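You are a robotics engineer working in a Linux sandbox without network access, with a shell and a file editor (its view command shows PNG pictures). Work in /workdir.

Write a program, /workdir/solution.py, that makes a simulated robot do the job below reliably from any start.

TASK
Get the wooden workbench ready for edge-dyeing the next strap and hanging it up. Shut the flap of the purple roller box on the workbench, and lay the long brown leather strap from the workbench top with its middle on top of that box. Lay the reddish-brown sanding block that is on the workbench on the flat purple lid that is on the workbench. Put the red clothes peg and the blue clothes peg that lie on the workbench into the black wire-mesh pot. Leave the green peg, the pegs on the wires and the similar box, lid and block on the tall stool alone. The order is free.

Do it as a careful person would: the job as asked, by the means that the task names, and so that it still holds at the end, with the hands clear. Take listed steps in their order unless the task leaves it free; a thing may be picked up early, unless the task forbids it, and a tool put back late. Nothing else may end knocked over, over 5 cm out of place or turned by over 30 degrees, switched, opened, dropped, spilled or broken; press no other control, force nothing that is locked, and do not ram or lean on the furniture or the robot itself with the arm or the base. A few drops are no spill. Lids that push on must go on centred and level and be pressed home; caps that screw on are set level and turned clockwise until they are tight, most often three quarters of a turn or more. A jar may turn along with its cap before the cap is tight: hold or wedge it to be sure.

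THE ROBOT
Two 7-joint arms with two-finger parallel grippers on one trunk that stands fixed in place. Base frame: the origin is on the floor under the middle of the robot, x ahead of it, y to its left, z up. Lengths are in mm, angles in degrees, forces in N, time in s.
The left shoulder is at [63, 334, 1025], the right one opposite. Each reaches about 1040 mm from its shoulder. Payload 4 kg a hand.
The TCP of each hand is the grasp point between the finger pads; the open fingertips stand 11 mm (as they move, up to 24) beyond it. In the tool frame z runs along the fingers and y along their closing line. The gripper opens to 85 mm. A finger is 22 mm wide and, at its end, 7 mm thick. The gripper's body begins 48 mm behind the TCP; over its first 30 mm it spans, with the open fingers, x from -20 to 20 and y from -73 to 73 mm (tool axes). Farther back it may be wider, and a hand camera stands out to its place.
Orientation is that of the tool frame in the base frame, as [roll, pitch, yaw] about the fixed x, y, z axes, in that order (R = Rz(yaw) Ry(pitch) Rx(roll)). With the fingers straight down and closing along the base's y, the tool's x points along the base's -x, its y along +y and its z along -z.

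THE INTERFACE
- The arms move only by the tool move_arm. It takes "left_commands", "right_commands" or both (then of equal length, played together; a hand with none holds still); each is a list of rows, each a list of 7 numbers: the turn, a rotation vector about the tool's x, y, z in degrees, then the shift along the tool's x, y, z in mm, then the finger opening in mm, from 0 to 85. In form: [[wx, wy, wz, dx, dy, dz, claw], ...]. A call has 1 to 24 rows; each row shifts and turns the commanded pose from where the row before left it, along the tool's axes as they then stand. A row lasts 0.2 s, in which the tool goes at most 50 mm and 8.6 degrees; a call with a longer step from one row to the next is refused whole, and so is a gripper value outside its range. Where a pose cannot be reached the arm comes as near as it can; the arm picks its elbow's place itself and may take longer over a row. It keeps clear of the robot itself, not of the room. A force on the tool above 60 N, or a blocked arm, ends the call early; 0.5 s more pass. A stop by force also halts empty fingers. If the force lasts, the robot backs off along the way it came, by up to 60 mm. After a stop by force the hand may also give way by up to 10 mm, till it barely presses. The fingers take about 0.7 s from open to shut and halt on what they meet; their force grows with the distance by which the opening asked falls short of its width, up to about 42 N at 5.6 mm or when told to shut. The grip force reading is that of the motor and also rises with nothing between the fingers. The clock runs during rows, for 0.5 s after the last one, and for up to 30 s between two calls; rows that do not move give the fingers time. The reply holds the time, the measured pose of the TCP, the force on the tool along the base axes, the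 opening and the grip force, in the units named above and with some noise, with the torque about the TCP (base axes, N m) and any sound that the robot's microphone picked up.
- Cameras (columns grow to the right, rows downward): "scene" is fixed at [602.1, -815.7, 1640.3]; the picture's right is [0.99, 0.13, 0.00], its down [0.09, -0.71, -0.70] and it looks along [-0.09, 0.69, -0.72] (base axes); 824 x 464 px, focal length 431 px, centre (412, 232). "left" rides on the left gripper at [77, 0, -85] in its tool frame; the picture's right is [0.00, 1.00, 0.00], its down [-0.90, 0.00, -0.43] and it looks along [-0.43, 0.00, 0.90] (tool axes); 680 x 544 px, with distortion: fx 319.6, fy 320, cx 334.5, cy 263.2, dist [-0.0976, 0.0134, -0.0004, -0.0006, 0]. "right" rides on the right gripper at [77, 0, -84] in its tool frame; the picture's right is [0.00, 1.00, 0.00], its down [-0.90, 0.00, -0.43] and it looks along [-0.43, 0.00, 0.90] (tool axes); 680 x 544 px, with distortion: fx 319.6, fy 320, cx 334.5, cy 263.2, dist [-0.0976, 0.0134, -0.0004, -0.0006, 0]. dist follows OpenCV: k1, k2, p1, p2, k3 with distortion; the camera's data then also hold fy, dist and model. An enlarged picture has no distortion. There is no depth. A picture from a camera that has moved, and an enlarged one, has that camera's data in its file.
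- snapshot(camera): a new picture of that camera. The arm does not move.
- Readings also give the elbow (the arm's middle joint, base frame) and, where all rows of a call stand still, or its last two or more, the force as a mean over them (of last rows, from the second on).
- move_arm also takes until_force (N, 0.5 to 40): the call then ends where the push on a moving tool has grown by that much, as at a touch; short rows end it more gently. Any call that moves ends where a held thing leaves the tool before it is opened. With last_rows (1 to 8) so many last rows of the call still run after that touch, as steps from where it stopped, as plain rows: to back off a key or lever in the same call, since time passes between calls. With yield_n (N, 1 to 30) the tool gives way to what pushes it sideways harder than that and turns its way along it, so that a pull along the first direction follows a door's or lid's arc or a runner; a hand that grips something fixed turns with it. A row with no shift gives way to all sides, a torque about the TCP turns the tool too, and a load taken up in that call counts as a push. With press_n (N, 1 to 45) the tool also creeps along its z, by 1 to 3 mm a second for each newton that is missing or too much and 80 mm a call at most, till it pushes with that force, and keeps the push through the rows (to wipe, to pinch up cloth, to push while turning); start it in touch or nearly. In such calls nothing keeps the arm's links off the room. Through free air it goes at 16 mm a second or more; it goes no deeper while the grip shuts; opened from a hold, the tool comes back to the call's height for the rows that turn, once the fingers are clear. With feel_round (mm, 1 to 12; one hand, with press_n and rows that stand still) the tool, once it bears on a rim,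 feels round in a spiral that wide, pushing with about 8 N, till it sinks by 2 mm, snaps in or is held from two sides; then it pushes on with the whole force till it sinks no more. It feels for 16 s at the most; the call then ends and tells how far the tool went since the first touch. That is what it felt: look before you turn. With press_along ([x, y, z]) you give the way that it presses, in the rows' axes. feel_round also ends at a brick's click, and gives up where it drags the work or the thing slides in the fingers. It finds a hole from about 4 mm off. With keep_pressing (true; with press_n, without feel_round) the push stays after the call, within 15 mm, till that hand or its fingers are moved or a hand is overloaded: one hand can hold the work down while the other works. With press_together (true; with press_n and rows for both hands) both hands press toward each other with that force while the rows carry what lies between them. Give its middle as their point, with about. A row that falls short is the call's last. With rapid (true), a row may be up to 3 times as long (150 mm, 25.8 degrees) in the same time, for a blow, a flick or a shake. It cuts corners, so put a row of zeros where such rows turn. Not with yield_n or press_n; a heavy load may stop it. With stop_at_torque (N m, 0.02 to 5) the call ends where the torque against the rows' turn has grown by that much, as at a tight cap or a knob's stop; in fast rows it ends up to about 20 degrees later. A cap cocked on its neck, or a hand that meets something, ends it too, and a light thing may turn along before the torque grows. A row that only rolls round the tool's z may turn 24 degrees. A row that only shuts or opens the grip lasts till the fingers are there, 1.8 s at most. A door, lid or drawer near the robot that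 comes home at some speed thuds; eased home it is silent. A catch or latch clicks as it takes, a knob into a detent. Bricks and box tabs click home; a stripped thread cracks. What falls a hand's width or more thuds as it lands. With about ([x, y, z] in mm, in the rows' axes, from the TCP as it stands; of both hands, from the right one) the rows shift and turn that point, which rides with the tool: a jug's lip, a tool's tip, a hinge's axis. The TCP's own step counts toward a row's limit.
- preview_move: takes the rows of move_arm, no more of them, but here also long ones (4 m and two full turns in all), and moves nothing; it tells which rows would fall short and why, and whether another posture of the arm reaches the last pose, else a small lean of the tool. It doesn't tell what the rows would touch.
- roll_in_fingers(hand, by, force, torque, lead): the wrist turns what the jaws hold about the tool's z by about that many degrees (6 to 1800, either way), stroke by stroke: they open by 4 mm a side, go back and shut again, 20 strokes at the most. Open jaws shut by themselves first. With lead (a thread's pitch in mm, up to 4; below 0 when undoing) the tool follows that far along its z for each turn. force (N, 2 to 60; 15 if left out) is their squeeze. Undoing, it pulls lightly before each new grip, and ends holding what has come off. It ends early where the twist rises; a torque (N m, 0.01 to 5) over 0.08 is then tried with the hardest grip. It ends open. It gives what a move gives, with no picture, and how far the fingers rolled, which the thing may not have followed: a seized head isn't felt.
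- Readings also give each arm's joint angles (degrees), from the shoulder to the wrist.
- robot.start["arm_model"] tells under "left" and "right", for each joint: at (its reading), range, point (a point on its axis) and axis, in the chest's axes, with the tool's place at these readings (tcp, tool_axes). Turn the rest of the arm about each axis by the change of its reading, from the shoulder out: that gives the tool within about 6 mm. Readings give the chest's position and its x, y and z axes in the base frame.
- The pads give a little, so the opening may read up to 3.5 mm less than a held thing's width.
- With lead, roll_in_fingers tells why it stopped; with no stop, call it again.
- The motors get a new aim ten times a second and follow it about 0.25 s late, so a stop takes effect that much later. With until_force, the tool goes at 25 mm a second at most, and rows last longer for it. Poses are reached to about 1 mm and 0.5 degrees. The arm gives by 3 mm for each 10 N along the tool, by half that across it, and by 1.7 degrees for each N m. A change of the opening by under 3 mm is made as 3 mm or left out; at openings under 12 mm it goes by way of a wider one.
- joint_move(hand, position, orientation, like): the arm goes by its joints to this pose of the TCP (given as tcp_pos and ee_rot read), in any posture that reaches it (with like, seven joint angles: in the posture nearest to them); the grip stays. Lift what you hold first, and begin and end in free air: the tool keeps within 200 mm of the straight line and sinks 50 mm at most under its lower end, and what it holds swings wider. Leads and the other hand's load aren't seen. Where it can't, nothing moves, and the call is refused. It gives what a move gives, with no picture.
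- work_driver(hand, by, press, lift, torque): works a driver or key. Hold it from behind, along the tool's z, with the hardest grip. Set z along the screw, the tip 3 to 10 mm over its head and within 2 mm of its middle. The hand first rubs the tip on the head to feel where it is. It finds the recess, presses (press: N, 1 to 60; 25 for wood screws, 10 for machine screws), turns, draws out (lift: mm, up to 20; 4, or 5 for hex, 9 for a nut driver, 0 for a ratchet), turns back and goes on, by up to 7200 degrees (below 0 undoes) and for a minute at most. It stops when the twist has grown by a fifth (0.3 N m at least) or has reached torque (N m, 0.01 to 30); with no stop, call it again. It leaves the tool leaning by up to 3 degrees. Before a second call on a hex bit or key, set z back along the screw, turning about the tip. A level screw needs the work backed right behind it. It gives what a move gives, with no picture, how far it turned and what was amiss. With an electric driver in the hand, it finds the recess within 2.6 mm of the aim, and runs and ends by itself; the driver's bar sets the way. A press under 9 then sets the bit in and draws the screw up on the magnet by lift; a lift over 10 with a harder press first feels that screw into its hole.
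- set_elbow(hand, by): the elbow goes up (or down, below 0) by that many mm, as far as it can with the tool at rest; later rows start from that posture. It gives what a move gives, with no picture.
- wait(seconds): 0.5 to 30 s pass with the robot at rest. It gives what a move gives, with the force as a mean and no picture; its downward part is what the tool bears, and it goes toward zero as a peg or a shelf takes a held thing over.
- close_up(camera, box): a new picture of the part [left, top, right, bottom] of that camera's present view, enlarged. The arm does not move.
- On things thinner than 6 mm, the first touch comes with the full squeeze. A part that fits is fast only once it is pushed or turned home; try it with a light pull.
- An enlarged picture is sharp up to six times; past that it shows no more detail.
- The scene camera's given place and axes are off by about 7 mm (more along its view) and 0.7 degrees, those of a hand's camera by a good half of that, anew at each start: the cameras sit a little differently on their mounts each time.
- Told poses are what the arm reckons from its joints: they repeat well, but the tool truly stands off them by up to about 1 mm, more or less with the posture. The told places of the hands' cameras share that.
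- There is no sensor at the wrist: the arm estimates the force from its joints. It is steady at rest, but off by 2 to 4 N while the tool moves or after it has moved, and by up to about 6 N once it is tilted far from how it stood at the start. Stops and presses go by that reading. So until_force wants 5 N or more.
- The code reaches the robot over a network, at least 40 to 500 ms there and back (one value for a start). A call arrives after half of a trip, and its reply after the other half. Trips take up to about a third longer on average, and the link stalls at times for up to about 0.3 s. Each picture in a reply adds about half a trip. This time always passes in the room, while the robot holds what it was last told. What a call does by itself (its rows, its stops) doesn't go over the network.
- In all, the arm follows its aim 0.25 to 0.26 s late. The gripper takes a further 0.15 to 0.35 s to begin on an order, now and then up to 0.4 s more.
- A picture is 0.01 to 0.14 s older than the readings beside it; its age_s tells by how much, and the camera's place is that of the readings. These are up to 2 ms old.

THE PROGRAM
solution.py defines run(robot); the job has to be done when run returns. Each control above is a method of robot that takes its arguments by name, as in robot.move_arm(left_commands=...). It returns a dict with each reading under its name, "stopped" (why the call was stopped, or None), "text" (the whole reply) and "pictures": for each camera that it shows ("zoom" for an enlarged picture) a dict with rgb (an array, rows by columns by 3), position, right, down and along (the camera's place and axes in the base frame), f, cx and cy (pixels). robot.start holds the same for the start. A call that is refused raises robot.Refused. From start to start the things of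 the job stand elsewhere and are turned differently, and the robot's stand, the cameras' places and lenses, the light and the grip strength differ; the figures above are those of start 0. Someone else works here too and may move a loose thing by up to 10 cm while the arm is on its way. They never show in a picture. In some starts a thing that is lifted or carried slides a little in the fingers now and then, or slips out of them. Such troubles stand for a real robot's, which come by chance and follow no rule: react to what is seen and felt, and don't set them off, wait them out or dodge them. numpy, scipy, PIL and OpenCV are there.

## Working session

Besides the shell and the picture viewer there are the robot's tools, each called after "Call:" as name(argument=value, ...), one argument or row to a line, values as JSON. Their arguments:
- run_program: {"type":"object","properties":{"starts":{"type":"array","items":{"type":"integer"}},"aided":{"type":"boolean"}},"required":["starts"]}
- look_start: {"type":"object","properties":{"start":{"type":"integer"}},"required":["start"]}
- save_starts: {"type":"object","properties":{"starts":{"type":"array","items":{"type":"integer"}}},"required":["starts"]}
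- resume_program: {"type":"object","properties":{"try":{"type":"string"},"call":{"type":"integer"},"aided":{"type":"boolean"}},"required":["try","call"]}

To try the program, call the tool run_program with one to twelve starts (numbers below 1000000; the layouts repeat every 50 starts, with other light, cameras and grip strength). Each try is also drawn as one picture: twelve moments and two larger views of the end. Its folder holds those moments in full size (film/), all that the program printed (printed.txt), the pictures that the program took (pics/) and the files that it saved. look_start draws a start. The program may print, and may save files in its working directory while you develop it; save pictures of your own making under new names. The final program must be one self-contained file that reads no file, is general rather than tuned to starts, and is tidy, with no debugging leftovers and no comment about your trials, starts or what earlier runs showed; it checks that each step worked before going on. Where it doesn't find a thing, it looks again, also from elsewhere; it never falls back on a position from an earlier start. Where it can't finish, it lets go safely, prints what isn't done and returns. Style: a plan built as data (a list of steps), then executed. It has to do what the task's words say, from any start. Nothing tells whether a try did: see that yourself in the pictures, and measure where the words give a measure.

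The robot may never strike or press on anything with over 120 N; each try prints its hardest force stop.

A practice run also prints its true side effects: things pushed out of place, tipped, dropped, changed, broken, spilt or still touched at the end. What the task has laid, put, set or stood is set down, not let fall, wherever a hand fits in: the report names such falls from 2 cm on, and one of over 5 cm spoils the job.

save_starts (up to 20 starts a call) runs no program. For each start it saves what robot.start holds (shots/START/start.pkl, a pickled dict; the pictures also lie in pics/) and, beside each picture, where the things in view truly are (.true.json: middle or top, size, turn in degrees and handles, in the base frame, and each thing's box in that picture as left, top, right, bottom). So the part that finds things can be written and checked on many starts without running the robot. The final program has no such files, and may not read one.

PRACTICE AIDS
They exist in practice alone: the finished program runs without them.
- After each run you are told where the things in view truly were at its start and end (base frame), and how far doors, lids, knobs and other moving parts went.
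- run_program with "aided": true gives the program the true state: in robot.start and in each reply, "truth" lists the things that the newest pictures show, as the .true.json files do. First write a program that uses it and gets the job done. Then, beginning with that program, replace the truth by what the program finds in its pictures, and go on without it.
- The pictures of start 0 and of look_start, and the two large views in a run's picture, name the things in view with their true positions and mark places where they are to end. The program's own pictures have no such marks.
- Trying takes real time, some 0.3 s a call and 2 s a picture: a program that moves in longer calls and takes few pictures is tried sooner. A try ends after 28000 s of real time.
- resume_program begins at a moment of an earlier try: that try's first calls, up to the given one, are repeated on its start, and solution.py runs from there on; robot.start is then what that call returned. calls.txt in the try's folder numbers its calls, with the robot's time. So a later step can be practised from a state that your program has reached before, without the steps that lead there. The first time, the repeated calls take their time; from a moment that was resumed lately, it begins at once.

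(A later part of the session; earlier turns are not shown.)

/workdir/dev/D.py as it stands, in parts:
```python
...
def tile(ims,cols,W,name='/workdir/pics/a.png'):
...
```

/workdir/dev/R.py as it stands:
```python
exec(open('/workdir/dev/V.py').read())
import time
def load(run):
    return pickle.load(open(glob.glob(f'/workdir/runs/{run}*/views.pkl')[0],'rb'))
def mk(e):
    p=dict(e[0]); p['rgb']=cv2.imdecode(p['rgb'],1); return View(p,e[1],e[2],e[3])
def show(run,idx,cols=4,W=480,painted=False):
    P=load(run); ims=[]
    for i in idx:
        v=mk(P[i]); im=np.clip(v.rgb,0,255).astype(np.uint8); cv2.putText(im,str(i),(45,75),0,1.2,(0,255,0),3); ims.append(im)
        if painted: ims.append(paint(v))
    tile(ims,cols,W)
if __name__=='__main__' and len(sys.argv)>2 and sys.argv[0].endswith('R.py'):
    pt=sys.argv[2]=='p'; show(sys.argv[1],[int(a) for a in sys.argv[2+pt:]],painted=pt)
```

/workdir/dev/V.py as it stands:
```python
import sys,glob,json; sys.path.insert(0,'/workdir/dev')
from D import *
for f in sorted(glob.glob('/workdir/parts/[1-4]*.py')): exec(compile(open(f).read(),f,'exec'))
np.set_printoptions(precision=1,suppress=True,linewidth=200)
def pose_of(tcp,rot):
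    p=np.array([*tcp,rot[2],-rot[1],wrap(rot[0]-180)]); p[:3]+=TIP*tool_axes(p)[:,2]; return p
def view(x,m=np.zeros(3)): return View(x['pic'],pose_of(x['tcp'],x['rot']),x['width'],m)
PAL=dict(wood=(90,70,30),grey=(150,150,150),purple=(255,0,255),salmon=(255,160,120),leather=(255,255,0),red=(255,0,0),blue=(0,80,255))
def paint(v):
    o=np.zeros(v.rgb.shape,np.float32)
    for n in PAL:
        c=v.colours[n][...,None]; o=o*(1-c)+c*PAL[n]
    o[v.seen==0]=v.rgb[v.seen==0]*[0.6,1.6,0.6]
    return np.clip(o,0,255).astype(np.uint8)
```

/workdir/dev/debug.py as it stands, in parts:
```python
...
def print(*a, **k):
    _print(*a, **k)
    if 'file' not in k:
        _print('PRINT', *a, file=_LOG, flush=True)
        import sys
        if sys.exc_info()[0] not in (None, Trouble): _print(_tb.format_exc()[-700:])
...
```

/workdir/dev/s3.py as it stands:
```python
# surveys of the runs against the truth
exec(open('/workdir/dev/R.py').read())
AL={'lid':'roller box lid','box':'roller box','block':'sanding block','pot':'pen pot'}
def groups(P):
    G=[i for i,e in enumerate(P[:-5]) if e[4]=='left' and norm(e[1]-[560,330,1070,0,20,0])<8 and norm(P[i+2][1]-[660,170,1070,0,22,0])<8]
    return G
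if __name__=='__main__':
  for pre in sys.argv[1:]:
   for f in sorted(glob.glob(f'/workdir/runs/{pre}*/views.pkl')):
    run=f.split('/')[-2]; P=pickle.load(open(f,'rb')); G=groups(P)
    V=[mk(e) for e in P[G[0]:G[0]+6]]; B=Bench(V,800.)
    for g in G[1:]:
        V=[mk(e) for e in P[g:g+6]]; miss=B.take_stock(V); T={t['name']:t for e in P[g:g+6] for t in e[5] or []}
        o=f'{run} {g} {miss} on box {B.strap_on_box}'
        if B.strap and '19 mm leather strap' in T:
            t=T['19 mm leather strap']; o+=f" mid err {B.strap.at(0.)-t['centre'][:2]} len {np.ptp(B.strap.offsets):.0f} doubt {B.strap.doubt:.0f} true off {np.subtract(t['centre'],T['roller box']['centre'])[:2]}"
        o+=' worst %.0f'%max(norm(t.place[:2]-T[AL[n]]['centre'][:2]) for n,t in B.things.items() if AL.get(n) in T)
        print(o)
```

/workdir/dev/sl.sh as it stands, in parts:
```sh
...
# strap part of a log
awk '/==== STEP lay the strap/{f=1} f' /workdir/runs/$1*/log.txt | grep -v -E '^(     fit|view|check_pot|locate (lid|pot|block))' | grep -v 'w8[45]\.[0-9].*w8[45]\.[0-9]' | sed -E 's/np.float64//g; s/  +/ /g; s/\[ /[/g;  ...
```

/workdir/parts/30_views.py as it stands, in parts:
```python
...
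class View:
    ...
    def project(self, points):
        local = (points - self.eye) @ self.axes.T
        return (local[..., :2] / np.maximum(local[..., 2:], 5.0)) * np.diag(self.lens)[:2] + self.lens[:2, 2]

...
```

Call:
run_program(
  starts=[18,19,65,52,55,59,62,63,67,61],
  aided=true,
)

```text
start 18: the program ran to its end; ended at 302 s after 166 calls; force stops 0; side effects: none; picture: runs/019_start18/film.png
truly, at the start (base frame, mm): sanding block middle [682.0, 511.0, 808.0], turned 131.0 degrees; roller box lid middle [537.0, 429.0, 810.0], turned 12.0 degrees; clothes peg middle [690.0, -129.0, 806.0], turned -44.0 degrees; pen pot middle [557.0, -405.0, 849.0], turned 19.0 degrees; clothes peg middle [690.0, -249.0, 806.0], turned -45.0 degrees; roller box flap middle [634.0, 75.0, 858.0], turned to 115.0 degrees (shut 0.0, open 115.0); 19 mm leather strap middle [786.0, 135.0, 801.0], its own corners [[770.0, -21.0, 801.0], [804.0, -305.0, 801.0], [804.0, 575.0, 801.0], [785.0, 575.0, 801.0]], 100% lying open; roller box middle [569.0, 73.0, 816.0], turned -171.0 degrees; dye roller middle [546.0, 69.0, 821.0], turned to -0.0 degrees (shut 0.0, open 360.0)
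truly, at the end (base frame, mm): sanding block middle [544.0, 430.0, 828.0], turned -168.0 degrees; roller box lid middle [537.0, 429.0, 810.0], turned 12.0 degrees; clothes peg middle [562.0, -404.0, 823.0], turned -138.0 degrees; pen pot middle [557.0, -404.0, 849.0], turned 19.0 degrees; clothes peg middle [558.0, -408.0, 810.0], turned -150.0 degrees; roller box flap middle [594.0, 69.0, 831.0], turned to -0.0 degrees (shut 0.0, open 115.0); 19 mm leather strap middle [582.0, 68.0, 808.0], its own corners [[536.0, -75.0, 801.0], [513.0, -359.0, 801.0], [685.0, 490.0, 801.0], [667.0, 494.0, 801.0]], 100% lying open; roller box middle [569.0, 73.0, 816.0], turned -172.0 degrees; peg jaw middle [567.0, -406.0, 823.0], turned to -0.0 degrees (shut 0.0, open 27.0); peg jaw middle [563.0, -409.0, 810.0], turned to -0.0 degrees (shut 0.0, open 27.0)
truly, parts that move: roller box flap turns from 0 (shut) to 115 (open) degrees: 115 at the start, -0 to 115 on the way, -0 at the end; dye roller turns from 0 (shut) to 360 (open) degrees: -0 at the start, -0 to 0.1 on the way, 0.1 at the end; peg jaw turns from 0 (shut) to 27 (open) degrees: -0 at the start, -0 to -0 on the way, -0 at the end; peg jaw turns from 0 (shut) to 27 (open) degrees: -0 at the start, -0 to -0 on the way, -0 at the end; buckle prong turns from 0 (shut) to 170 (open) degrees: -0 at the start, -0 to -0 on the way, -0 at the end; peg jaw turns from 0 (shut) to 27 (open) degrees: -0 at the start, -0 to -0 on the way, -0 at the end; peg jaw turns from 0 (shut) to 27 (open) degrees: -0 at the start, -0 to -0 on the way, -0 at the end; peg jaw turns from 0 (shut) to 27 (open) degrees: -0 at the start, -0 to -0 on the way, -0 at the end
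all steps are done

start 19: the program ran to its end; ended at 340 s after 173 calls; force stops 0; side effects: none; picture: runs/019_start19/film.png
truly, at the start (base frame, mm): sanding block middle [663.0, 534.0, 808.0], turned 139.0 degrees; roller box lid middle [623.0, 351.0, 810.0], turned 21.0 degrees; clothes peg middle [740.0, -129.0, 806.0], turned -43.0 degrees; pen pot middle [559.0, -324.0, 849.0], turned 79.0 degrees; clothes peg middle [740.0, -249.0, 806.0], turned -44.0 degrees; roller box flap middle [748.0, 37.0, 858.0], turned to 115.0 degrees (shut 0.0, open 115.0); 19 mm leather strap middle [836.0, 135.0, 801.0], its own corners [[820.0, -21.0, 801.0], [854.0, -305.0, 801.0], [854.0, 575.0, 801.0], [835.0, 575.0, 801.0]], 100% lying open; roller box middle [747.0, 102.0, 816.0], turned 98.0 degrees; dye roller middle [743.0, 125.0, 821.0], turned to -0.0 degrees (shut 0.0, open 360.0); peg jaw middle [745.0, -130.0, 806.0], turned to -0.0 degrees (shut 0.0, open 27.0); peg jaw middle [745.0, -250.0, 806.0], turned to -0.0 degrees (shut 0.0, open 27.0)
truly, at the end (base frame, mm): sanding block middle [627.0, 352.0, 828.0], turned -156.0 degrees; roller box lid middle [623.0, 351.0, 810.0], turned 21.0 degrees; clothes peg middle [565.0, -327.0, 823.0], turned -141.0 degrees; pen pot middle [559.0, -324.0, 849.0], turned 79.0 degrees; clothes peg middle [560.0, -324.0, 810.0], turned -125.0 degrees; roller box flap middle [744.0, 77.0, 831.0], turned to -0.0 degrees (shut 0.0, open 115.0); 19 mm leather strap middle [760.0, 114.0, 809.0], its own corners [[743.0, -36.0, 805.0], [780.0, -319.0, 801.0], [781.0, 549.0, 801.0], [762.0, 549.0, 801.0]], 100% lying open; roller box middle [749.0, 101.0, 816.0], turned 98.0 degrees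; peg jaw middle [570.0, -329.0, 823.0], turned to -0.0 degrees (shut 0.0, open 27.0); peg jaw middle [566.0, -324.0, 810.0], turned to -0.0 degrees (shut 0.0, open 27.0)
truly, parts that move: roller box flap turns from 0 (shut) to 115 (open) degrees: 115 at the start, -0 to 115 on the way, -0 at the end; dye roller turns from 0 (shut) to 360 (open) degrees: -0 at the start, -4 to -0 on the way, -4 at the end; peg jaw turns from 0 (shut) to 27 (open) degrees: -0 at the start, -0 to -0 on the way, -0 at the end; peg jaw turns from 0 (shut) to 27 (open) degrees: -0 at the start, -0 to -0 on the way, -0 at the end; peg jaw turns from 0 (shut) to 27 (open) degrees: -0 at the start, -0 to -0 on the way, -0 at the end; buckle prong turns from 0 (shut) to 170 (open) degrees: -0 at the start, -0 to -0 on the way, -0 at the end; buckle prong turns from 0 (shut) to 170 (open) degrees: -0 at the start, -0 to -0 on the way, -0 at the end; desk fan vanes turns from 0 (shut) to 180 (open) degrees: 0 at the start, 0 to 0 on the way, 0 at the end
all steps are done

start 65: the program ran to its end; ended at 342 s after 167 calls; force stops 0; side effects: none; picture: runs/019_start65/film.png
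truly, at the start (base frame, mm): sanding block middle [647.0, 497.0, 808.0], turned -96.0 degrees; roller box lid middle [786.0, 332.0, 810.0], turned -70.0 degrees; clothes peg middle [790.0, -179.0, 806.0], turned -43.0 degrees; pen pot middle [809.0, -57.0, 849.0], turned -107.0 degrees; clothes peg middle [790.0, -299.0, 806.0], turned -44.0 degrees; roller box flap middle [663.0, 94.0, 858.0], turned to 115.0 degrees (shut 0.0, open 115.0); 19 mm leather strap middle [886.0, 85.0, 801.0], its own corners [[870.0, -71.0, 801.0], [904.0, -355.0, 801.0], [904.0, 525.0, 801.0], [885.0, 525.0, 801.0]], 100% lying open; roller box middle [642.0, 33.0, 816.0], turned -102.0 degrees; dye roller middle [638.0, 10.0, 821.0], turned to -0.0 degrees (shut 0.0, open 360.0)
truly, at the end (base frame, mm): sanding block middle [787.0, 331.0, 828.0], turned -71.0 degrees; roller box lid middle [786.0, 332.0, 810.0], turned -70.0 degrees; clothes peg middle [800.0, -49.0, 819.0], turned 98.0 degrees; pen pot middle [807.0, -57.0, 849.0], turned -107.0 degrees; clothes peg middle [812.0, -65.0, 810.0], turned 137.0 degrees; roller box flap middle [655.0, 54.0, 831.0], turned to -0.0 degrees (shut 0.0, open 115.0); 19 mm leather strap middle [653.0, 35.0, 809.0], its own corners [[636.0, -115.0, 802.0], [671.0, -398.0, 802.0], [672.0, 470.0, 801.0], [653.0, 470.0, 801.0]], 100% lying open; roller box middle [643.0, 32.0, 816.0], turned -102.0 degrees
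truly, parts that move: roller box flap turns from 0 (shut) to 115 (open) degrees: 115 at the start, -0 to 115 on the way, -0 at the end; dye roller turns from 0 (shut) to 360 (open) degrees: -0 at the start, -4.2 to 0.1 on the way, -4.2 at the end; peg jaw turns from 0 (shut) to 27 (open) degrees: -0 at the start, -0 to -0 on the way, -0 at the end; peg jaw turns from 0 (shut) to 27 (open) degrees: -0 at the start, -0 to -0 on the way, -0 at the end; peg jaw turns from 0 (shut) to 27 (open) degrees: -0 at the start, -0 to -0 on the way, -0 at the end; peg jaw turns from 0 (shut) to 27 (open) degrees: -0 at the start, -0 to -0 on the way, -0 at the end; peg jaw turns from 0 (shut) to 27 (open) degrees: -0 at the start, -0 to -0 on the way, -0 at the end; peg jaw turns from 0 (shut) to 27 (open) degrees: -0 at the start, -0 to -0 on the way, -0 at the end
all steps are done

start 52: the program ran to its end; ended at 294 s after 162 calls; force stops 0; side effects: none; picture: runs/019_start52/film.png
truly, at the start (base frame, mm): sanding block middle [609.0, 268.0, 808.0], turned 44.0 degrees; roller box lid middle [664.0, 99.0, 810.0], turned -40.0 degrees; clothes peg middle [740.0, -179.0, 806.0], turned -43.0 degrees; pen pot middle [698.0, -431.0, 849.0], turned 53.0 degrees; clothes peg middle [740.0, -299.0, 806.0], turned -44.0 degrees; roller box flap middle [684.0, -194.0, 858.0], turned to 115.0 degrees (shut 0.0, open 115.0); 19 mm leather strap middle [836.0, 85.0, 801.0], its own corners [[820.0, -71.0, 801.0], [854.0, -355.0, 801.0], [854.0, 525.0, 801.0], [835.0, 525.0, 801.0]], 100% lying open; roller box middle [619.0, -189.0, 816.0], turned -178.0 degrees; dye roller middle [596.0, -191.0, 821.0], turned to -0.0 degrees (shut 0.0, open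 360.0)
truly, at the end (base frame, mm): sanding block middle [667.0, 97.0, 828.0], turned -39.0 degrees; roller box lid middle [664.0, 99.0, 810.0], turned -40.0 degrees; clothes peg middle [697.0, -431.0, 823.0], turned -80.0 degrees; pen pot middle [698.0, -431.0, 849.0], turned 53.0 degrees; clothes peg middle [697.0, -429.0, 810.0], turned -76.0 degrees; roller box flap middle [646.0, -195.0, 831.0], turned to -0.0 degrees (shut 0.0, open 115.0); 19 mm leather strap middle [634.0, -174.0, 815.0], its own corners [[606.0, -319.0, 803.0], [619.0, -604.0, 796.0], [690.0, 244.0, 801.0], [672.0, 246.0, 801.0]], 100% lying open; roller box middle [621.0, -189.0, 816.0], turned -178.0 degrees; peg jaw middle [703.0, -431.0, 823.0], turned to -0.0 degrees (shut 0.0, open 27.0); peg jaw middle [702.0, -430.0, 810.0], turned to -0.0 degrees (shut 0.0, open 27.0)
truly, parts that move: roller box flap turns from 0 (shut) to 115 (open) degrees: 115 at the start, -0 to 115 on the way, -0 at the end; dye roller turns from 0 (shut) to 360 (open) degrees: -0 at the start, -0 to 0.1 on the way, 0.1 at the end; peg jaw turns from 0 (shut) to 27 (open) degrees: -0 at the start, -0 to -0 on the way, -0 at the end; peg jaw turns from 0 (shut) to 27 (open) degrees: -0 at the start, -0 to -0 on the way, -0 at the end; desk fan vanes turns from 0 (shut) to 180 (open) degrees: 0 at the start, 0 to 0 on the way, 0 at the end; peg jaw turns from 0 (shut) to 27 (open) degrees: -0 at the start, -0 to -0 on the way, -0 at the end; buckle prong turns from 0 (shut) to 170 (open) degrees: -0 at the start, -0 to -0 on the way, -0 at the end; peg jaw turns from 0 (shut) to 27 (open) degrees: -0 at the start, -0 to -0 on the way, -0 at the end
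all steps are done

start 55: the program ran to its end; ended at 345 s after 170 calls; force stops 0; side effects: none; picture: runs/019_start55/film.png
truly, at the start (base frame, mm): sanding block middle [521.0, 353.0, 808.0], turned -96.0 degrees; roller box lid middle [595.0, 154.0, 810.0], turned 164.0 degrees; clothes peg middle [690.0, -179.0, 806.0], turned -43.0 degrees; pen pot middle [532.0, -224.0, 849.0], turned -82.0 degrees; clothes peg middle [690.0, -299.0, 806.0], turned -45.0 degrees; roller box flap middle [587.0, -130.0, 858.0], turned to 115.0 degrees (shut 0.0, open 115.0); 19 mm leather strap middle [786.0, 85.0, 801.0], its own corners [[770.0, -71.0, 801.0], [804.0, -355.0, 801.0], [804.0, 525.0, 801.0], [785.0, 525.0, 801.0]], 100% lying open; roller box middle [542.0, -83.0, 816.0], turned 141.0 degrees; dye roller middle [524.0, -69.0, 821.0], turned to -0.0 degrees (shut 0.0, open 360.0); peg jaw middle [695.0, -180.0, 806.0], turned to -0.0 degrees (shut 0.0, open 27.0); peg jaw middle [695.0, -300.0, 806.0], turned to -0.0 degrees (shut 0.0, open 27.0)
truly, at the end (base frame, mm): sanding block middle [595.0, 154.0, 828.0], turned 162.0 degrees; roller box lid middle [595.0, 154.0, 810.0], turned 164.0 degrees; clothes peg middle [559.0, -304.0, 818.0], turned -171.0 degrees; pen pot middle [548.0, -306.0, 849.0], turned -82.0 degrees; clothes peg middle [544.0, -310.0, 810.0], turned -172.0 degrees; roller box flap middle [556.0, -104.0, 831.0], turned to -0.0 degrees (shut 0.0, open 115.0); 19 mm leather strap middle [567.0, -80.0, 810.0], its own corners [[582.0, -228.0, 803.0], [657.0, -504.0, 802.0], [511.0, 347.0, 801.0], [492.0, 344.0, 801.0]], 100% lying open; roller box middle [542.0, -83.0, 816.0], turned 141.0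 degrees; peg jaw middle [549.0, -310.0, 810.0], turned to -0.0 degrees (shut 0.0, open 27.0); peg jaw middle [559.0, -306.0, 813.0], turned to -0.0 degrees (shut 0.0, open 27.0)
truly, parts that move: roller box flap turns from 0 (shut) to 115 (open) degrees: 115 at the start, -0 to 115 on the way, -0 at the end; dye roller turns from 0 (shut) to 360 (open) degrees: -0 at the start, -0 to 0.1 on the way, 0.1 at the end; peg jaw turns from 0 (shut) to 27 (open) degrees: -0 at the start, -0 to -0 on the way, -0 at the end; peg jaw turns from 0 (shut) to 27 (open) degrees: -0 at the start, -0 to -0 on the way, -0 at the end; desk fan vanes turns from 0 (shut) to 180 (open) degrees: 0 at the start, 0 to 0 on the way, 0 at the end; peg jaw turns from 0 (shut) to 27 (open) degrees: -0 at the start, -0 to -0 on the way, -0 at the end; buckle prong turns from 0 (shut) to 170 (open) degrees: -0 at the start, -0 to -0 on the way, -0 at the end; desk fan speed dial turns from 0 (shut) to 120 (open) degrees: 0 at the start, 0 to 0 on the way, 0 at the end
all steps are done

start 59: the program ran to its end; ended at 316 s after 174 calls; force stops 0; side effects: none; picture: runs/019_start59/film.png
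truly, at the start (base frame, mm): sanding block middle [821.0, 167.0, 808.0], turned 69.0 degrees; roller box lid middle [640.0, 248.0, 810.0], turned 94.0 degrees; clothes peg middle [790.0, -179.0, 806.0], turned -44.0 degrees; pen pot middle [699.0, -178.0, 849.0], turned -90.0 degrees; clothes peg middle [790.0, -299.0, 806.0], turned -44.0 degrees; roller box flap middle [642.0, -122.0, 858.0], turned to 115.0 degrees (shut 0.0, open 115.0); 19 mm leather strap middle [886.0, 85.0, 801.0], its own corners [[870.0, -71.0, 801.0], [904.0, -355.0, 801.0], [904.0, 525.0, 801.0], [885.0, 525.0, 801.0]], 100% lying open; roller box middle [640.0, -57.0, 816.0], turned 98.0 degrees; dye roller middle [636.0, -34.0, 821.0], turned to -0.0 degrees (shut 0.0, open 360.0)
truly, at the end (base frame, mm): sanding block middle [641.0, 246.0, 828.0], turned 96.0 degrees; roller box lid middle [640.0, 248.0, 810.0], turned 94.0 degrees; clothes peg middle [691.0, -183.0, 815.0], turned 27.0 degrees; pen pot middle [699.0, -178.0, 849.0], turned -90.0 degrees; clothes peg middle [709.0, -178.0, 810.0], turned 22.0 degrees; roller box flap middle [636.0, -82.0, 831.0], turned to -0.0 degrees (shut 0.0, open 115.0); 19 mm leather strap middle [647.0, -54.0, 815.0], its own corners [[621.0, -200.0, 804.0], [629.0, -485.0, 801.0], [692.0, 368.0, 801.0], [673.0, 368.0, 801.0]], 100% lying open; roller box middle [640.0, -57.0, 816.0], turned 98.0 degrees
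truly, parts that move: roller box flap turns from 0 (shut) to 115 (open) degrees: 115 at the start, -0 to 115 on the way, -0 at the end; dye roller turns from 0 (shut) to 360 (open) degrees: -0 at the start, -7.8 to -0 on the way, -7.8 at the end; peg jaw turns from 0 (shut) to 27 (open) degrees: -0 at the start, -0 to -0 on the way, -0 at the end; peg jaw turns from 0 (shut) to 27 (open) degrees: -0 at the start, -0 to -0 on the way, -0 at the end; peg jaw turns from 0 (shut) to 27 (open) degrees: -0 at the start, -0 to -0 on the way, -0 at the end; buckle prong turns from 0 (shut) to 170 (open) degrees: -0 at the start, -0 to -0 on the way, -0 at the end; peg jaw turns from 0 (shut) to 27 (open) degrees: -0 at the start, -0 to -0 on the way, -0 at the end; peg jaw turns from 0 (shut) to 27 (open) degrees: -0 at the start, -0 to -0 on the way, -0 at the end
all steps are done

start 62: the program ran to its end; ended at 326 s after 167 calls; force stops 0; side effects: none; picture: runs/019_start62/film.png
truly, at the start (base frame, mm): sanding block middle [694.0, 359.0, 808.0], turned 40.0 degrees; roller box lid middle [551.0, 206.0, 810.0], turned -161.0 degrees; clothes peg middle [690.0, -229.0, 806.0], turned -44.0 degrees; pen pot middle [517.0, -334.0, 849.0], turned 114.0 degrees; clothes peg middle [690.0, -349.0, 806.0], turned -44.0 degrees; roller box flap middle [509.0, -108.0, 858.0], turned to 115.0 degrees (shut 0.0, open 115.0); 19 mm leather strap middle [786.0, 35.0, 801.0], its own corners [[770.0, -121.0, 801.0], [804.0, -405.0, 801.0], [804.0, 475.0, 801.0], [785.0, 475.0, 801.0]], 100% lying open; roller box middle [561.0, -146.0, 816.0], turned -30.0 degrees; dye roller middle [581.0, -156.0, 821.0], turned to -0.0 degrees (shut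 0.0, open 360.0); peg jaw middle [695.0, -230.0, 806.0], turned to -0.0 degrees (shut 0.0, open 27.0)
truly, at the end (base frame, mm): sanding block middle [552.0, 208.0, 828.0], turned 20.0 degrees; roller box lid middle [551.0, 206.0, 810.0], turned -161.0 degrees; clothes peg middle [513.0, -334.0, 823.0], turned -10.0 degrees; pen pot middle [517.0, -333.0, 849.0], turned 114.0 degrees; clothes peg middle [516.0, -337.0, 810.0], turned -15.0 degrees; roller box flap middle [544.0, -127.0, 831.0], turned to -0.0 degrees (shut 0.0, open 115.0); 19 mm leather strap middle [576.0, -158.0, 815.0], its own corners [[577.0, -307.0, 801.0], [633.0, -587.0, 802.0], [546.0, 268.0, 830.0], [527.0, 265.0, 830.0]], 100% lying open; roller box middle [561.0, -146.0, 816.0], turned -30.0 degrees; peg jaw middle [519.0, -335.0, 823.0], turned to -0.0 degrees (shut 0.0, open 27.0); peg jaw middle [522.0, -337.0, 810.0], turned to -0.0 degrees (shut 0.0, open 27.0)
truly, parts that move: roller box flap turns from 0 (shut) to 115 (open) degrees: 115 at the start, -0 to 115 on the way, -0 at the end; dye roller turns from 0 (shut) to 360 (open) degrees: -0 at the start, -1.7 to 3.1 on the way, -1.7 at the end; peg jaw turns from 0 (shut) to 27 (open) degrees: -0 at the start, -0 to -0 on the way, -0 at the end; peg jaw turns from 0 (shut) to 27 (open) degrees: -0 at the start, -0 to -0 on the way, -0 at the end; peg jaw turns from 0 (shut) to 27 (open) degrees: -0 at the start, -0 to -0 on the way, -0 at the end; peg jaw turns from 0 (shut) to 27 (open) degrees: -0 at the start, -0 to -0 on the way, -0 at the end; buckle prong turns from 0 (shut) to 170 (open) degrees: -0 at the start, -0 to -0 on the way, -0 at the end; desk fan speed dial turns from 0 (shut) to 120 (open) degrees: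 0 at the start, 0 to 0 on the way, 0 at the end
all steps are done

start 63: the program ran to its end; ended at 320 s after 166 calls; force stops 0; side effects: none; picture: runs/019_start63/film.png
truly, at the start (base frame, mm): sanding block middle [723.0, 384.0, 808.0], turned -175.0 degrees; roller box lid middle [624.0, 133.0, 810.0], turned 54.0 degrees; clothes peg middle [740.0, -179.0, 806.0], turned -44.0 degrees; pen pot middle [700.0, -424.0, 849.0], turned -8.0 degrees; clothes peg middle [740.0, -299.0, 806.0], turned -45.0 degrees; roller box flap middle [694.0, -243.0, 858.0], turned to 115.0 degrees (shut 0.0, open 115.0); 19 mm leather strap middle [836.0, 85.0, 801.0], its own corners [[820.0, -71.0, 801.0], [854.0, -355.0, 801.0], [854.0, 525.0, 801.0], [835.0, 525.0, 801.0]], 100% lying open; roller box middle [635.0, -215.0, 816.0], turned 161.0 degrees
truly, at the end (base frame, mm): sanding block middle [625.0, 134.0, 828.0], turned -126.0 degrees; roller box lid middle [624.0, 133.0, 810.0], turned 54.0 degrees; clothes peg middle [712.0, -419.0, 819.0], turned -148.0 degrees; pen pot middle [700.0, -424.0, 849.0], turned -8.0 degrees; clothes peg middle [694.0, -426.0, 810.0], turned -125.0 degrees; roller box flap middle [657.0, -229.0, 831.0], turned to -0.0 degrees (shut 0.0, open 115.0); 19 mm leather strap middle [656.0, -219.0, 807.0], its own corners [[613.0, -364.0, 802.0], [596.0, -641.0, 767.0], [755.0, 204.0, 802.0], [736.0, 207.0, 802.0]], 100% lying open; roller box middle [636.0, -215.0, 816.0], turned 161.0 degrees; peg jaw middle [700.0, -427.0, 810.0], turned to -0.0 degrees (shut 0.0, open 27.0); peg jaw middle [710.0, -421.0, 814.0], turned to -0.0 degrees (shut 0.0, open 27.0)
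truly, parts that move: roller box flap turns from 0 (shut) to 115 (open) degrees: 115 at the start, -0 to 115 on the way, -0 at the end; dye roller turns from 0 (shut) to 360 (open) degrees: -0 at the start, -0 to -0 on the way, -0 at the end; peg jaw turns from 0 (shut) to 27 (open) degrees: -0 at the start, -0 to -0 on the way, -0 at the end; peg jaw turns from 0 (shut) to 27 (open) degrees: -0 at the start, -0 to -0 on the way, -0 at the end; desk fan vanes turns from 0 (shut) to 180 (open) degrees: 0 at the start, 0 to 0 on the way, 0 at the end; peg jaw turns from 0 (shut) to 27 (open) degrees: -0 at the start, -0 to -0 on the way, -0 at the end; buckle prong turns from 0 (shut) to 170 (open) degrees: -0 at the start, -0 to -0 on the way, -0 at the end; buckle prong turns from 0 (shut) to 170 (open) degrees: -0 at the start, -0 to -0 on the way, -0 at the end
all steps are done

start 67: the program ran to its end; ended at 611 s after 357 calls; force stops 0; side effects: none; picture: runs/019_start67/film.png
truly, at the start (base frame, mm): sanding block middle [676.0, 315.0, 808.0], turned 37.0 degrees; roller box lid middle [648.0, 56.0, 810.0], turned 78.0 degrees; clothes peg middle [790.0, -179.0, 806.0], turned -44.0 degrees; pen pot middle [651.0, -326.0, 849.0], turned 28.0 degrees; clothes peg middle [790.0, -299.0, 806.0], turned -44.0 degrees; roller box flap middle [647.0, -221.0, 858.0], turned to 115.0 degrees (shut 0.0, open 115.0); 19 mm leather strap middle [886.0, 85.0, 801.0], its own corners [[870.0, -71.0, 801.0], [904.0, -355.0, 801.0], [904.0, 525.0, 801.0], [885.0, 525.0, 801.0]], 100% lying open; roller box middle [657.0, -157.0, 816.0], turned 88.0 degrees
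truly, at the end (base frame, mm): sanding block middle [649.0, 54.0, 828.0], turned 77.0 degrees; roller box lid middle [648.0, 56.0, 810.0], turned 77.0 degrees; clothes peg middle [634.0, -421.0, 820.0], turned 19.0 degrees; pen pot middle [645.0, -419.0, 849.0], turned 29.0 degrees; clothes peg middle [648.0, -419.0, 810.0], turned -81.0 degrees; roller box flap middle [649.0, -181.0, 831.0], turned to -0.0 degrees (shut 0.0, open 115.0); 19 mm leather strap middle [684.0, -138.0, 818.0], its own corners [[695.0, -289.0, 805.0], [771.0, -564.0, 801.0], [625.0, 290.0, 802.0], [606.0, 286.0, 801.0]], 100% lying open; roller box middle [657.0, -157.0, 816.0], turned 88.0 degrees; peg jaw middle [638.0, -424.0, 822.0], turned to -0.0 degrees (shut 0.0, open 27.0); peg jaw middle [654.0, -420.0, 810.0], turned to -0.0 degrees (shut 0.0, open 27.0)
truly, parts that move: roller box flap turns from 0 (shut) to 115 (open) degrees: 115 at the start, -0 to 115 on the way, -0 at the end; dye roller turns from 0 (shut) to 360 (open) degrees: -0 at the start, -0.1 to 4.3 on the way, 1.7 at the end; peg jaw turns from 0 (shut) to 27 (open) degrees: -0 at the start, -0 to -0 on the way, -0 at the end; peg jaw turns from 0 (shut) to 27 (open) degrees: -0 at the start, -0 to -0 on the way, -0 at the end; peg jaw turns from 0 (shut) to 27 (open) degrees: -0 at the start, -0 to -0 on the way, -0 at the end; desk fan vanes turns from 0 (shut) to 180 (open) degrees: 0 at the start, 0 to 0 on the way, 0 at the end; desk fan speed dial turns from 0 (shut) to 120 (open) degrees: 0 at the start, 0 to 0 on the way, 0 at the end; peg jaw turns from 0 (shut) to 27 (open) degrees: -0 at the start, -0 to -0 on the way, -0 at the end
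lay the sanding block on the lid: the left hand does not hold the block
lay the sanding block on the lid: not found: block
lay the sanding block on the lid: not found: block
lay the sanding block on the lid: not found: block
lay the sanding block on the lid: not found: block
lay the sanding block on the lid: not found: block
lay the sanding block on the lid: not found: block
lay the sanding block on the lid: not found: block
lay the sanding block on the lid: not found: block
not done: lay the sanding block on the lid

start 61: the program ran to its end; ended at 346 s after 163 calls; force stops 0; side effects: none; picture: runs/019_start61/film.png
truly, at the start (base frame, mm): sanding block middle [712.0, 177.0, 808.0], turned 172.0 degrees; roller box lid middle [797.0, 66.0, 810.0], turned -4.0 degrees; clothes peg middle [790.0, -229.0, 806.0], turned -44.0 degrees; pen pot middle [703.0, -458.0, 849.0], turned 108.0 degrees; clothes peg middle [790.0, -349.0, 806.0], turned -45.0 degrees; roller box flap middle [643.0, -60.0, 858.0], turned to 115.0 degrees (shut 0.0, open 115.0); 19 mm leather strap middle [886.0, 35.0, 801.0], its own corners [[870.0, -121.0, 801.0], [904.0, -405.0, 801.0], [904.0, 475.0, 801.0], [885.0, 475.0, 801.0]], 100% lying open; roller box middle [702.0, -87.0, 816.0], turned -18.0 degrees; 19 mm dyed strap middle [467.0, 970.0, 933.0], its own corners [[460.0, 964.0, 541.0], [475.0, 976.0, 541.0], [476.0, 969.0, 1326.0], [457.0, 969.0, 1326.0]], 2% lying open; 21 mm dyed strap middle [577.0, 970.0, 882.0], its own corners [[566.0, 972.0, 438.0], [587.0, 972.0, 438.0], [587.0, 969.0, 1326.0], [566.0, 969.0, 1326.0]], 4% lying open
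truly, at the end (base frame, mm): sanding block middle [794.0, 69.0, 828.0], turned 175.0 degrees; roller box lid middle [797.0, 66.0, 810.0], turned -4.0 degrees; clothes peg middle [695.0, -467.0, 823.0], turned -4.0 degrees; pen pot middle [703.0, -458.0, 849.0], turned 108.0 degrees; clothes peg middle [712.0, -455.0, 814.0], turned 31.0 degrees; roller box flap middle [681.0, -72.0, 831.0], turned to -0.0 degrees (shut 0.0, open 115.0); 19 mm leather strap middle [720.0, -92.0, 809.0], its own corners [[742.0, -241.0, 803.0], [835.0, -512.0, 801.0], [628.0, 333.0, 802.0], [610.0, 328.0, 802.0]], 100% lying open; roller box middle [702.0, -87.0, 816.0], turned -18.0 degrees; peg jaw middle [693.0, -472.0, 824.0], turned to -0.0 degrees (shut 0.0, open 27.0); peg jaw middle [717.0, -456.0, 818.0], turned to -0.0 degrees (shut 0.0, open 27.0)
truly, parts that move: roller box flap turns from 0 (shut) to 115 (open) degrees: 115 at the start, -0 to 115 on the way, -0 at the end; peg jaw turns from 0 (shut) to 27 (open) degrees: -0 at the start, -0 to -0 on the way, -0 at the end; peg jaw turns from 0 (shut) to 27 (open) degrees: -0 at the start, -0 to -0 on the way, -0 at the end; dye roller turns from 0 (shut) to 360 (open) degrees: -0 at the start, -2.3 to -0 on the way, -2.3 at the end; peg jaw turns from 0 (shut) to 27 (open) degrees: -0 at the start, -0 to -0 on the way, -0 at the end; peg jaw turns from 0 (shut) to 27 (open) degrees: -0 at the start, -0 to -0 on the way, -0 at the end; peg jaw turns from 0 (shut) to 27 (open) degrees: -0 at the start, -0 to -0 on the way, -0 at the end; peg jaw turns from 0 (shut) to 27 (open) degrees: -0 at the start, -0 to -0 on the way, -0 at the end
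all steps are done
```

```bash
cd /workdir && grep -n -E "^locate block|STEP|PRINT|take_stock|left the tool" runs/019_start67/log.txt | cut -c1-150 | head -40; awk '/STEP lay the sanding/{f=1} f' runs/019_start67/log.txt | head -36 | sed -E 's/ r \[.*q\[[^]]*\]//; s/^(view [0-9]+ [a-z]+).*\(.ng block., (\[[^]]*\]), ([-0-9.]*)\).*/\1 \2 \3/; s/q\[[^]]*\]//g; s/  +/ /g' | cut -c1-150
```

```text
46:locate block [676.8 317.6  36. ] floor 800 q0.84
51:take_stock missing [] potted set() on box False strap [878.   87.9] [ 898. -354.  895.  530.] [-442.7  442.7]
52:==== STEP shut the flap of the roller box
77:==== STEP put the red peg into the pot
121:==== STEP put the blue peg into the pot
159:==== STEP lay the sanding block on the lid
177:   t206.9 l [653.9 135.5 939.8  61.    0.2  -0.2] w1.9 F[-0.2  3.   2.7] q[15 47 -5 48] r [ 431.  -540.1 1068.3    0.1   10.3    0.4] w36.0 F[ 0.4
181:PRINT lay the sanding block on the lid: the left hand does not hold the block
196:locate block [660.6 200.1  65.5] floor 800 q0.78
199:take_stock missing [] potted {'red peg', 'blue peg'} on box False strap [878.  88.] [ 898. -354.  895.  530.] [-442.7  442.7]
234:locate block [647.1  58.9  77.5] floor 820 q0.88
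236:==== STEP lay the strap across the roller box
252:locate block [650.7  61.1  77.5] floor 820 q0.73
255:take_stock missing [] potted {'red peg', 'blue peg'} on box False strap [878.  88.] [ 898. -354.  895.  530.] [-442.7  442.7]
308:locate block [651.3  56.5  77.5] floor 820 q0.03
311:take_stock missing ['block'] potted {'red peg', 'blue peg'} on box True strap [ 684.9 -144.2] [ 765.8 -565.8  616.6  289.3] [-429.5  440. ]
325:locate block [651.4  56.9  77.5] floor 820 q0.04
328:take_stock missing ['block'] potted {'red peg', 'blue peg'} on box True strap [ 685.4 -142.7] [ 765.6 -566.3  616.   290.8] [-431.3  440. ]
329:==== STEP lay the sanding block on the lid
330:PRINT lay the sanding block on the lid: not found: block
345:locate block [651.7  57.   78. ] floor 820 q0.02
348:take_stock missing ['block'] potted {'red peg', 'blue peg'} on box True strap [ 684.8 -143.4] [ 765.8 -565.5  616.7  289.6] [-430.  440.]
362:locate block [651.4  57.1  77.5] floor 820 q0.05
365:take_stock missing ['block'] potted {'red peg', 'blue peg'} on box True strap [ 685.9 -142.5] [ 765.2 -566.3  616.5  290.9] [-431.4  440. ]
366:PRINT lay the sanding block on the lid: not found: block
381:locate block [651.   56.9  78. ] floor 820 q0.01
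384:take_stock missing ['block'] potted {'red peg', 'blue peg'} on box True strap [ 684.7 -144. ] [ 766.5 -565.6  616.6  289.3] [-429.6  440. ]
398:locate block [651.3  56.6  77. ] floor 820 q0.04
401:take_stock missing ['block'] potted {'red peg', 'blue peg'} on box True strap [ 686.1 -142.7] [ 765.6 -566.3  616.   290.8] [-431.2  440. ]
402:PRINT lay the sanding block on the lid: not found: block
417:locate block [651.1  56.9  77.5] floor 820 q0.02
420:take_stock missing ['block'] potted {'red peg', 'blue peg'} on box True strap [ 684.7 -144.1] [ 765.5 -565.9  616.4  289.2] [-429.6  440. ]
434:locate block [651.   57.8  76.5] floor 820 q0.03
437:take_stock missing ['block'] potted {'red peg', 'blue peg'} on box True strap [ 684.9 -143. ] [ 765.9 -566.1  616.3  290.9] [-430.9  440. ]
438:PRINT lay the sanding block on the lid: not found: block
453:locate block [651.   56.7  77. ] floor 820 q0.02
456:take_stock missing ['block'] potted {'red peg', 'blue peg'} on box True strap [ 684.4 -144.2] [ 766.1 -565.7  616.3  289.3] [-429.5  440. ]
472:locate block [651.4  56.9  78. ] floor 820 q0.03
475:take_stock missing ['block'] potted {'red peg', 'blue peg'} on box True strap [ 684.9 -142.6] [ 765.9 -566.2  616.4  290.8] [-431.4  440. ]
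476:==== STEP lay the sanding block on the lid
==== STEP lay the sanding block on the lid
choose left [676.8 317.6 798. 36. 0. 0. ] cost 0.0 clear [139.9]
 t188.0 l [ 431.2 540.3 1069. -0.1 10.4 0. ] w84.8 F[1.8 2.2 2.4] 
 t190.6 l [678.6 317.1 940.4 36.1 -0. -0.1] w80.0 F[-0.7 2.2 -0.3] 
 t191.4 l [678.9 317.6 938.1 36. 0.1 -0.3] w80.0 F[0.5 1.5 0.3] 
view 30 left [676, 315, 808] 37.0
 fit salmon 17.0 [676.8 317.6 36. ] -> [675.9 317. 36. ] q0.84
choose left [675.9 317. 798. 36. 0. 0. ] cost 0.0 clear [139.2]
 t196.7 l [678.7 317.4 833.1 36. 0.1 -0.2] w80.0 F[1.2 1.5 1.1] 
 t197.6 l [677.1 317.8 834.9 36. 0.2 -0.3] w80.0 F[1.7 2. 1.2] 
view 31 left [676, 315, 808] 37.0
 fit salmon 17.0 [675.9 317. 36. ] -> [675.7 315.6 36.5] q0.82
choose left [675.7 315.6 798. 36.5 0. 0. ] cost 0.0 clear [138.1]
 t199.6 l [675.8 316.4 818.5 36.5 0.1 -0.2] w80.0 F[0.8 1.6 1.2] 
 t201.3 l [675.9 315.9 798.2 36.5 0.1 -0.2] w80.0 F[0.3 1.7 0.6] 
 t203.2 l [676.1 315.7 798.8 36.5 0.1 -0.3] w54.0 F[0.2 2.1 0.7] 
 t205.1 l [675.5 315.8 941.3 36.5 0.1 -0.3] w54.0 F[0.1 1.9 1.3] 
choose left [650.2 59. 818. 80. 0. 0. ] cost 0.0 clear [50.4]
 t206.9 l [653.9 135.5 939.8 61. 0.2 -0.2] w1.9 F[-0.2 3. 2.7] stopped in row 6 (left hand): the held thing left the tool; the comman ['heard: thud']
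 t208.4 l [639. -4.1 939.8 79.9 0.2 -0.1] w0.0 F[0. 1.4 0.3] 
 t209.3 l [638.7 -5.1 938. 80.1 -0.1 -0.1] w0.0 F[-0.1 1. 1.2] 
view 32 left [660, 197, 808] 65.0
PRINT lay the sanding block on the lid: the left hand does not hold the block
 t213.5 l [ 560.5 328.9 1068.9 -0.1 19.9 0.3] w85.2 F[1.6 2. 0.9] 
 t215.2 l [ 559.5 330.5 1070.3 -0.1 20. 0.3] w85.2 F[1. 2.1 0.6] 
view 33 left [660, 197, 808] 65.0
view 34 right [660, 197, 808] 65.0
 t218.3 l [ 660. 171. 1069.8 0.1 21.8 0.1] w85.2 F[-0.7 0.2 0.2] 
 t220.2 l [ 659.5 169.8 1069.7 0.1 21.8 0.1] w85.2 F[-0.3 0.8 -0.9] 
view 35 left [660, 197, 808] 65.0
view 36 right [660, 197, 808] 65.0
 t223.6 l [ 659.2 399.4 1069.1 0. 21.8 -0.1] w85.2 F[ 0.5 1.5 -0.2] 
view 37 left [660, 197, 808] 65.0
view 38 right [660, 197, 808] 65.0
locate lid [649.8 59.6 79. ] floor 800 q0.92
locate box [ 661.6 -158.2 88. ] floor 800 q0.70 shut
```

```bash
cd /workdir && grep -E "^plan_lane" runs/019_start67/log.txt | sed -E 's/np.float64//g' | cut -c1-200; python3 - <<'E'
exec(open('/workdir/dev/R.py').read())
exec(open('/workdir/dev/s3.py').read().split("if __name__")[0])
P=load('019_start67'); G=groups(P); print(G)
g=G[4]; show('019_start67',[g,g+1,g+2,g+3],cols=4)
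E
```

```text
plan_lane Lane(entry=array([ 689.6, -153.1,   10.5]), place=array([ 689.6, -153.1,   10.5]), offsets={'left': (380.0), 'right': (-380.0)}, heights={'left': (816.002418871112), 'right': (816.0024188711
plan_lane Lane(entry=array([ 689.6, -153.1,   10.5]), place=array([ 689.6, -153.1,   10.5]), offsets={'left': (380.0), 'right': (-380.0)}, heights={'left': (816.002418871112), 'right': (816.0024188711
[0, 8, 33, 44, 54, 66, 78, 90, 102, 114, 126, 138, 150]
```

View /workdir/pics/a.png

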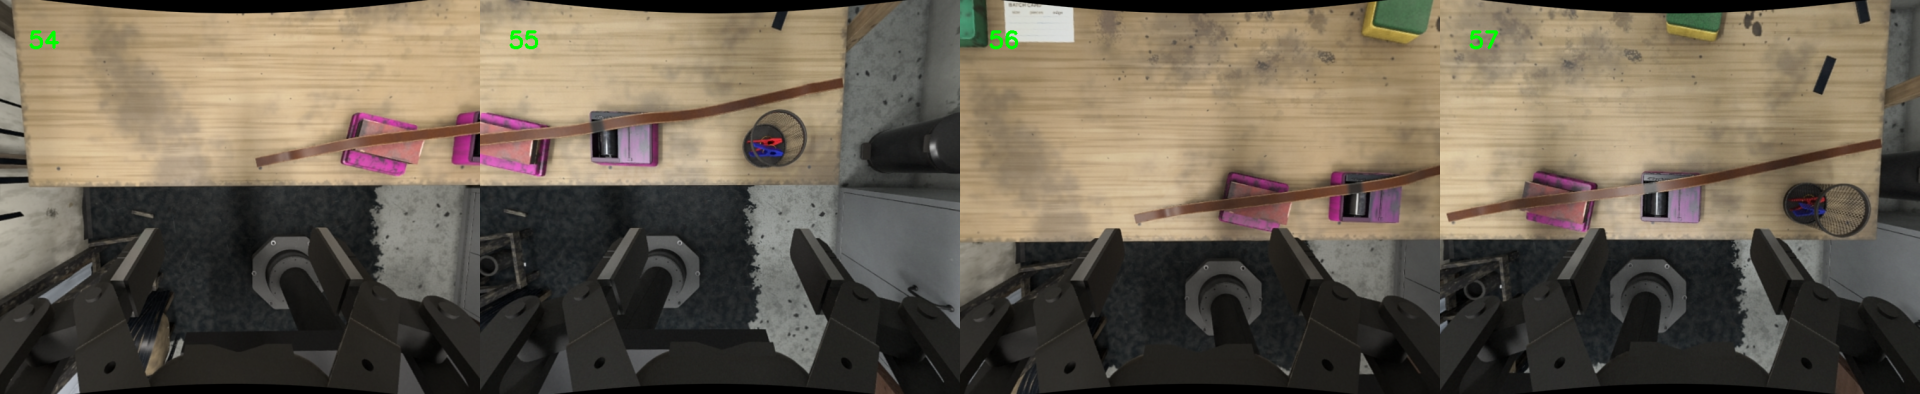

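```bash
cd /workdir && python3 - <<'E'
exec(open('/workdir/dev/R.py').read())
P=load('019_start67'); ims=[]
for i in (55,56,57):
    v=mk(P[i]); c=v.project(np.array([657,-157,832.])).astype(int)
    im=np.clip(v.rgb,0,255).astype(np.uint8)[c[1]-70:c[1]+60,max(c[0]-90,0):c[0]+90]
    ims.append(cv2.resize(im,(540,390),interpolation=cv2.INTER_CUBIC))
tile(ims,3,540)
E
```

```text
(no output)
```

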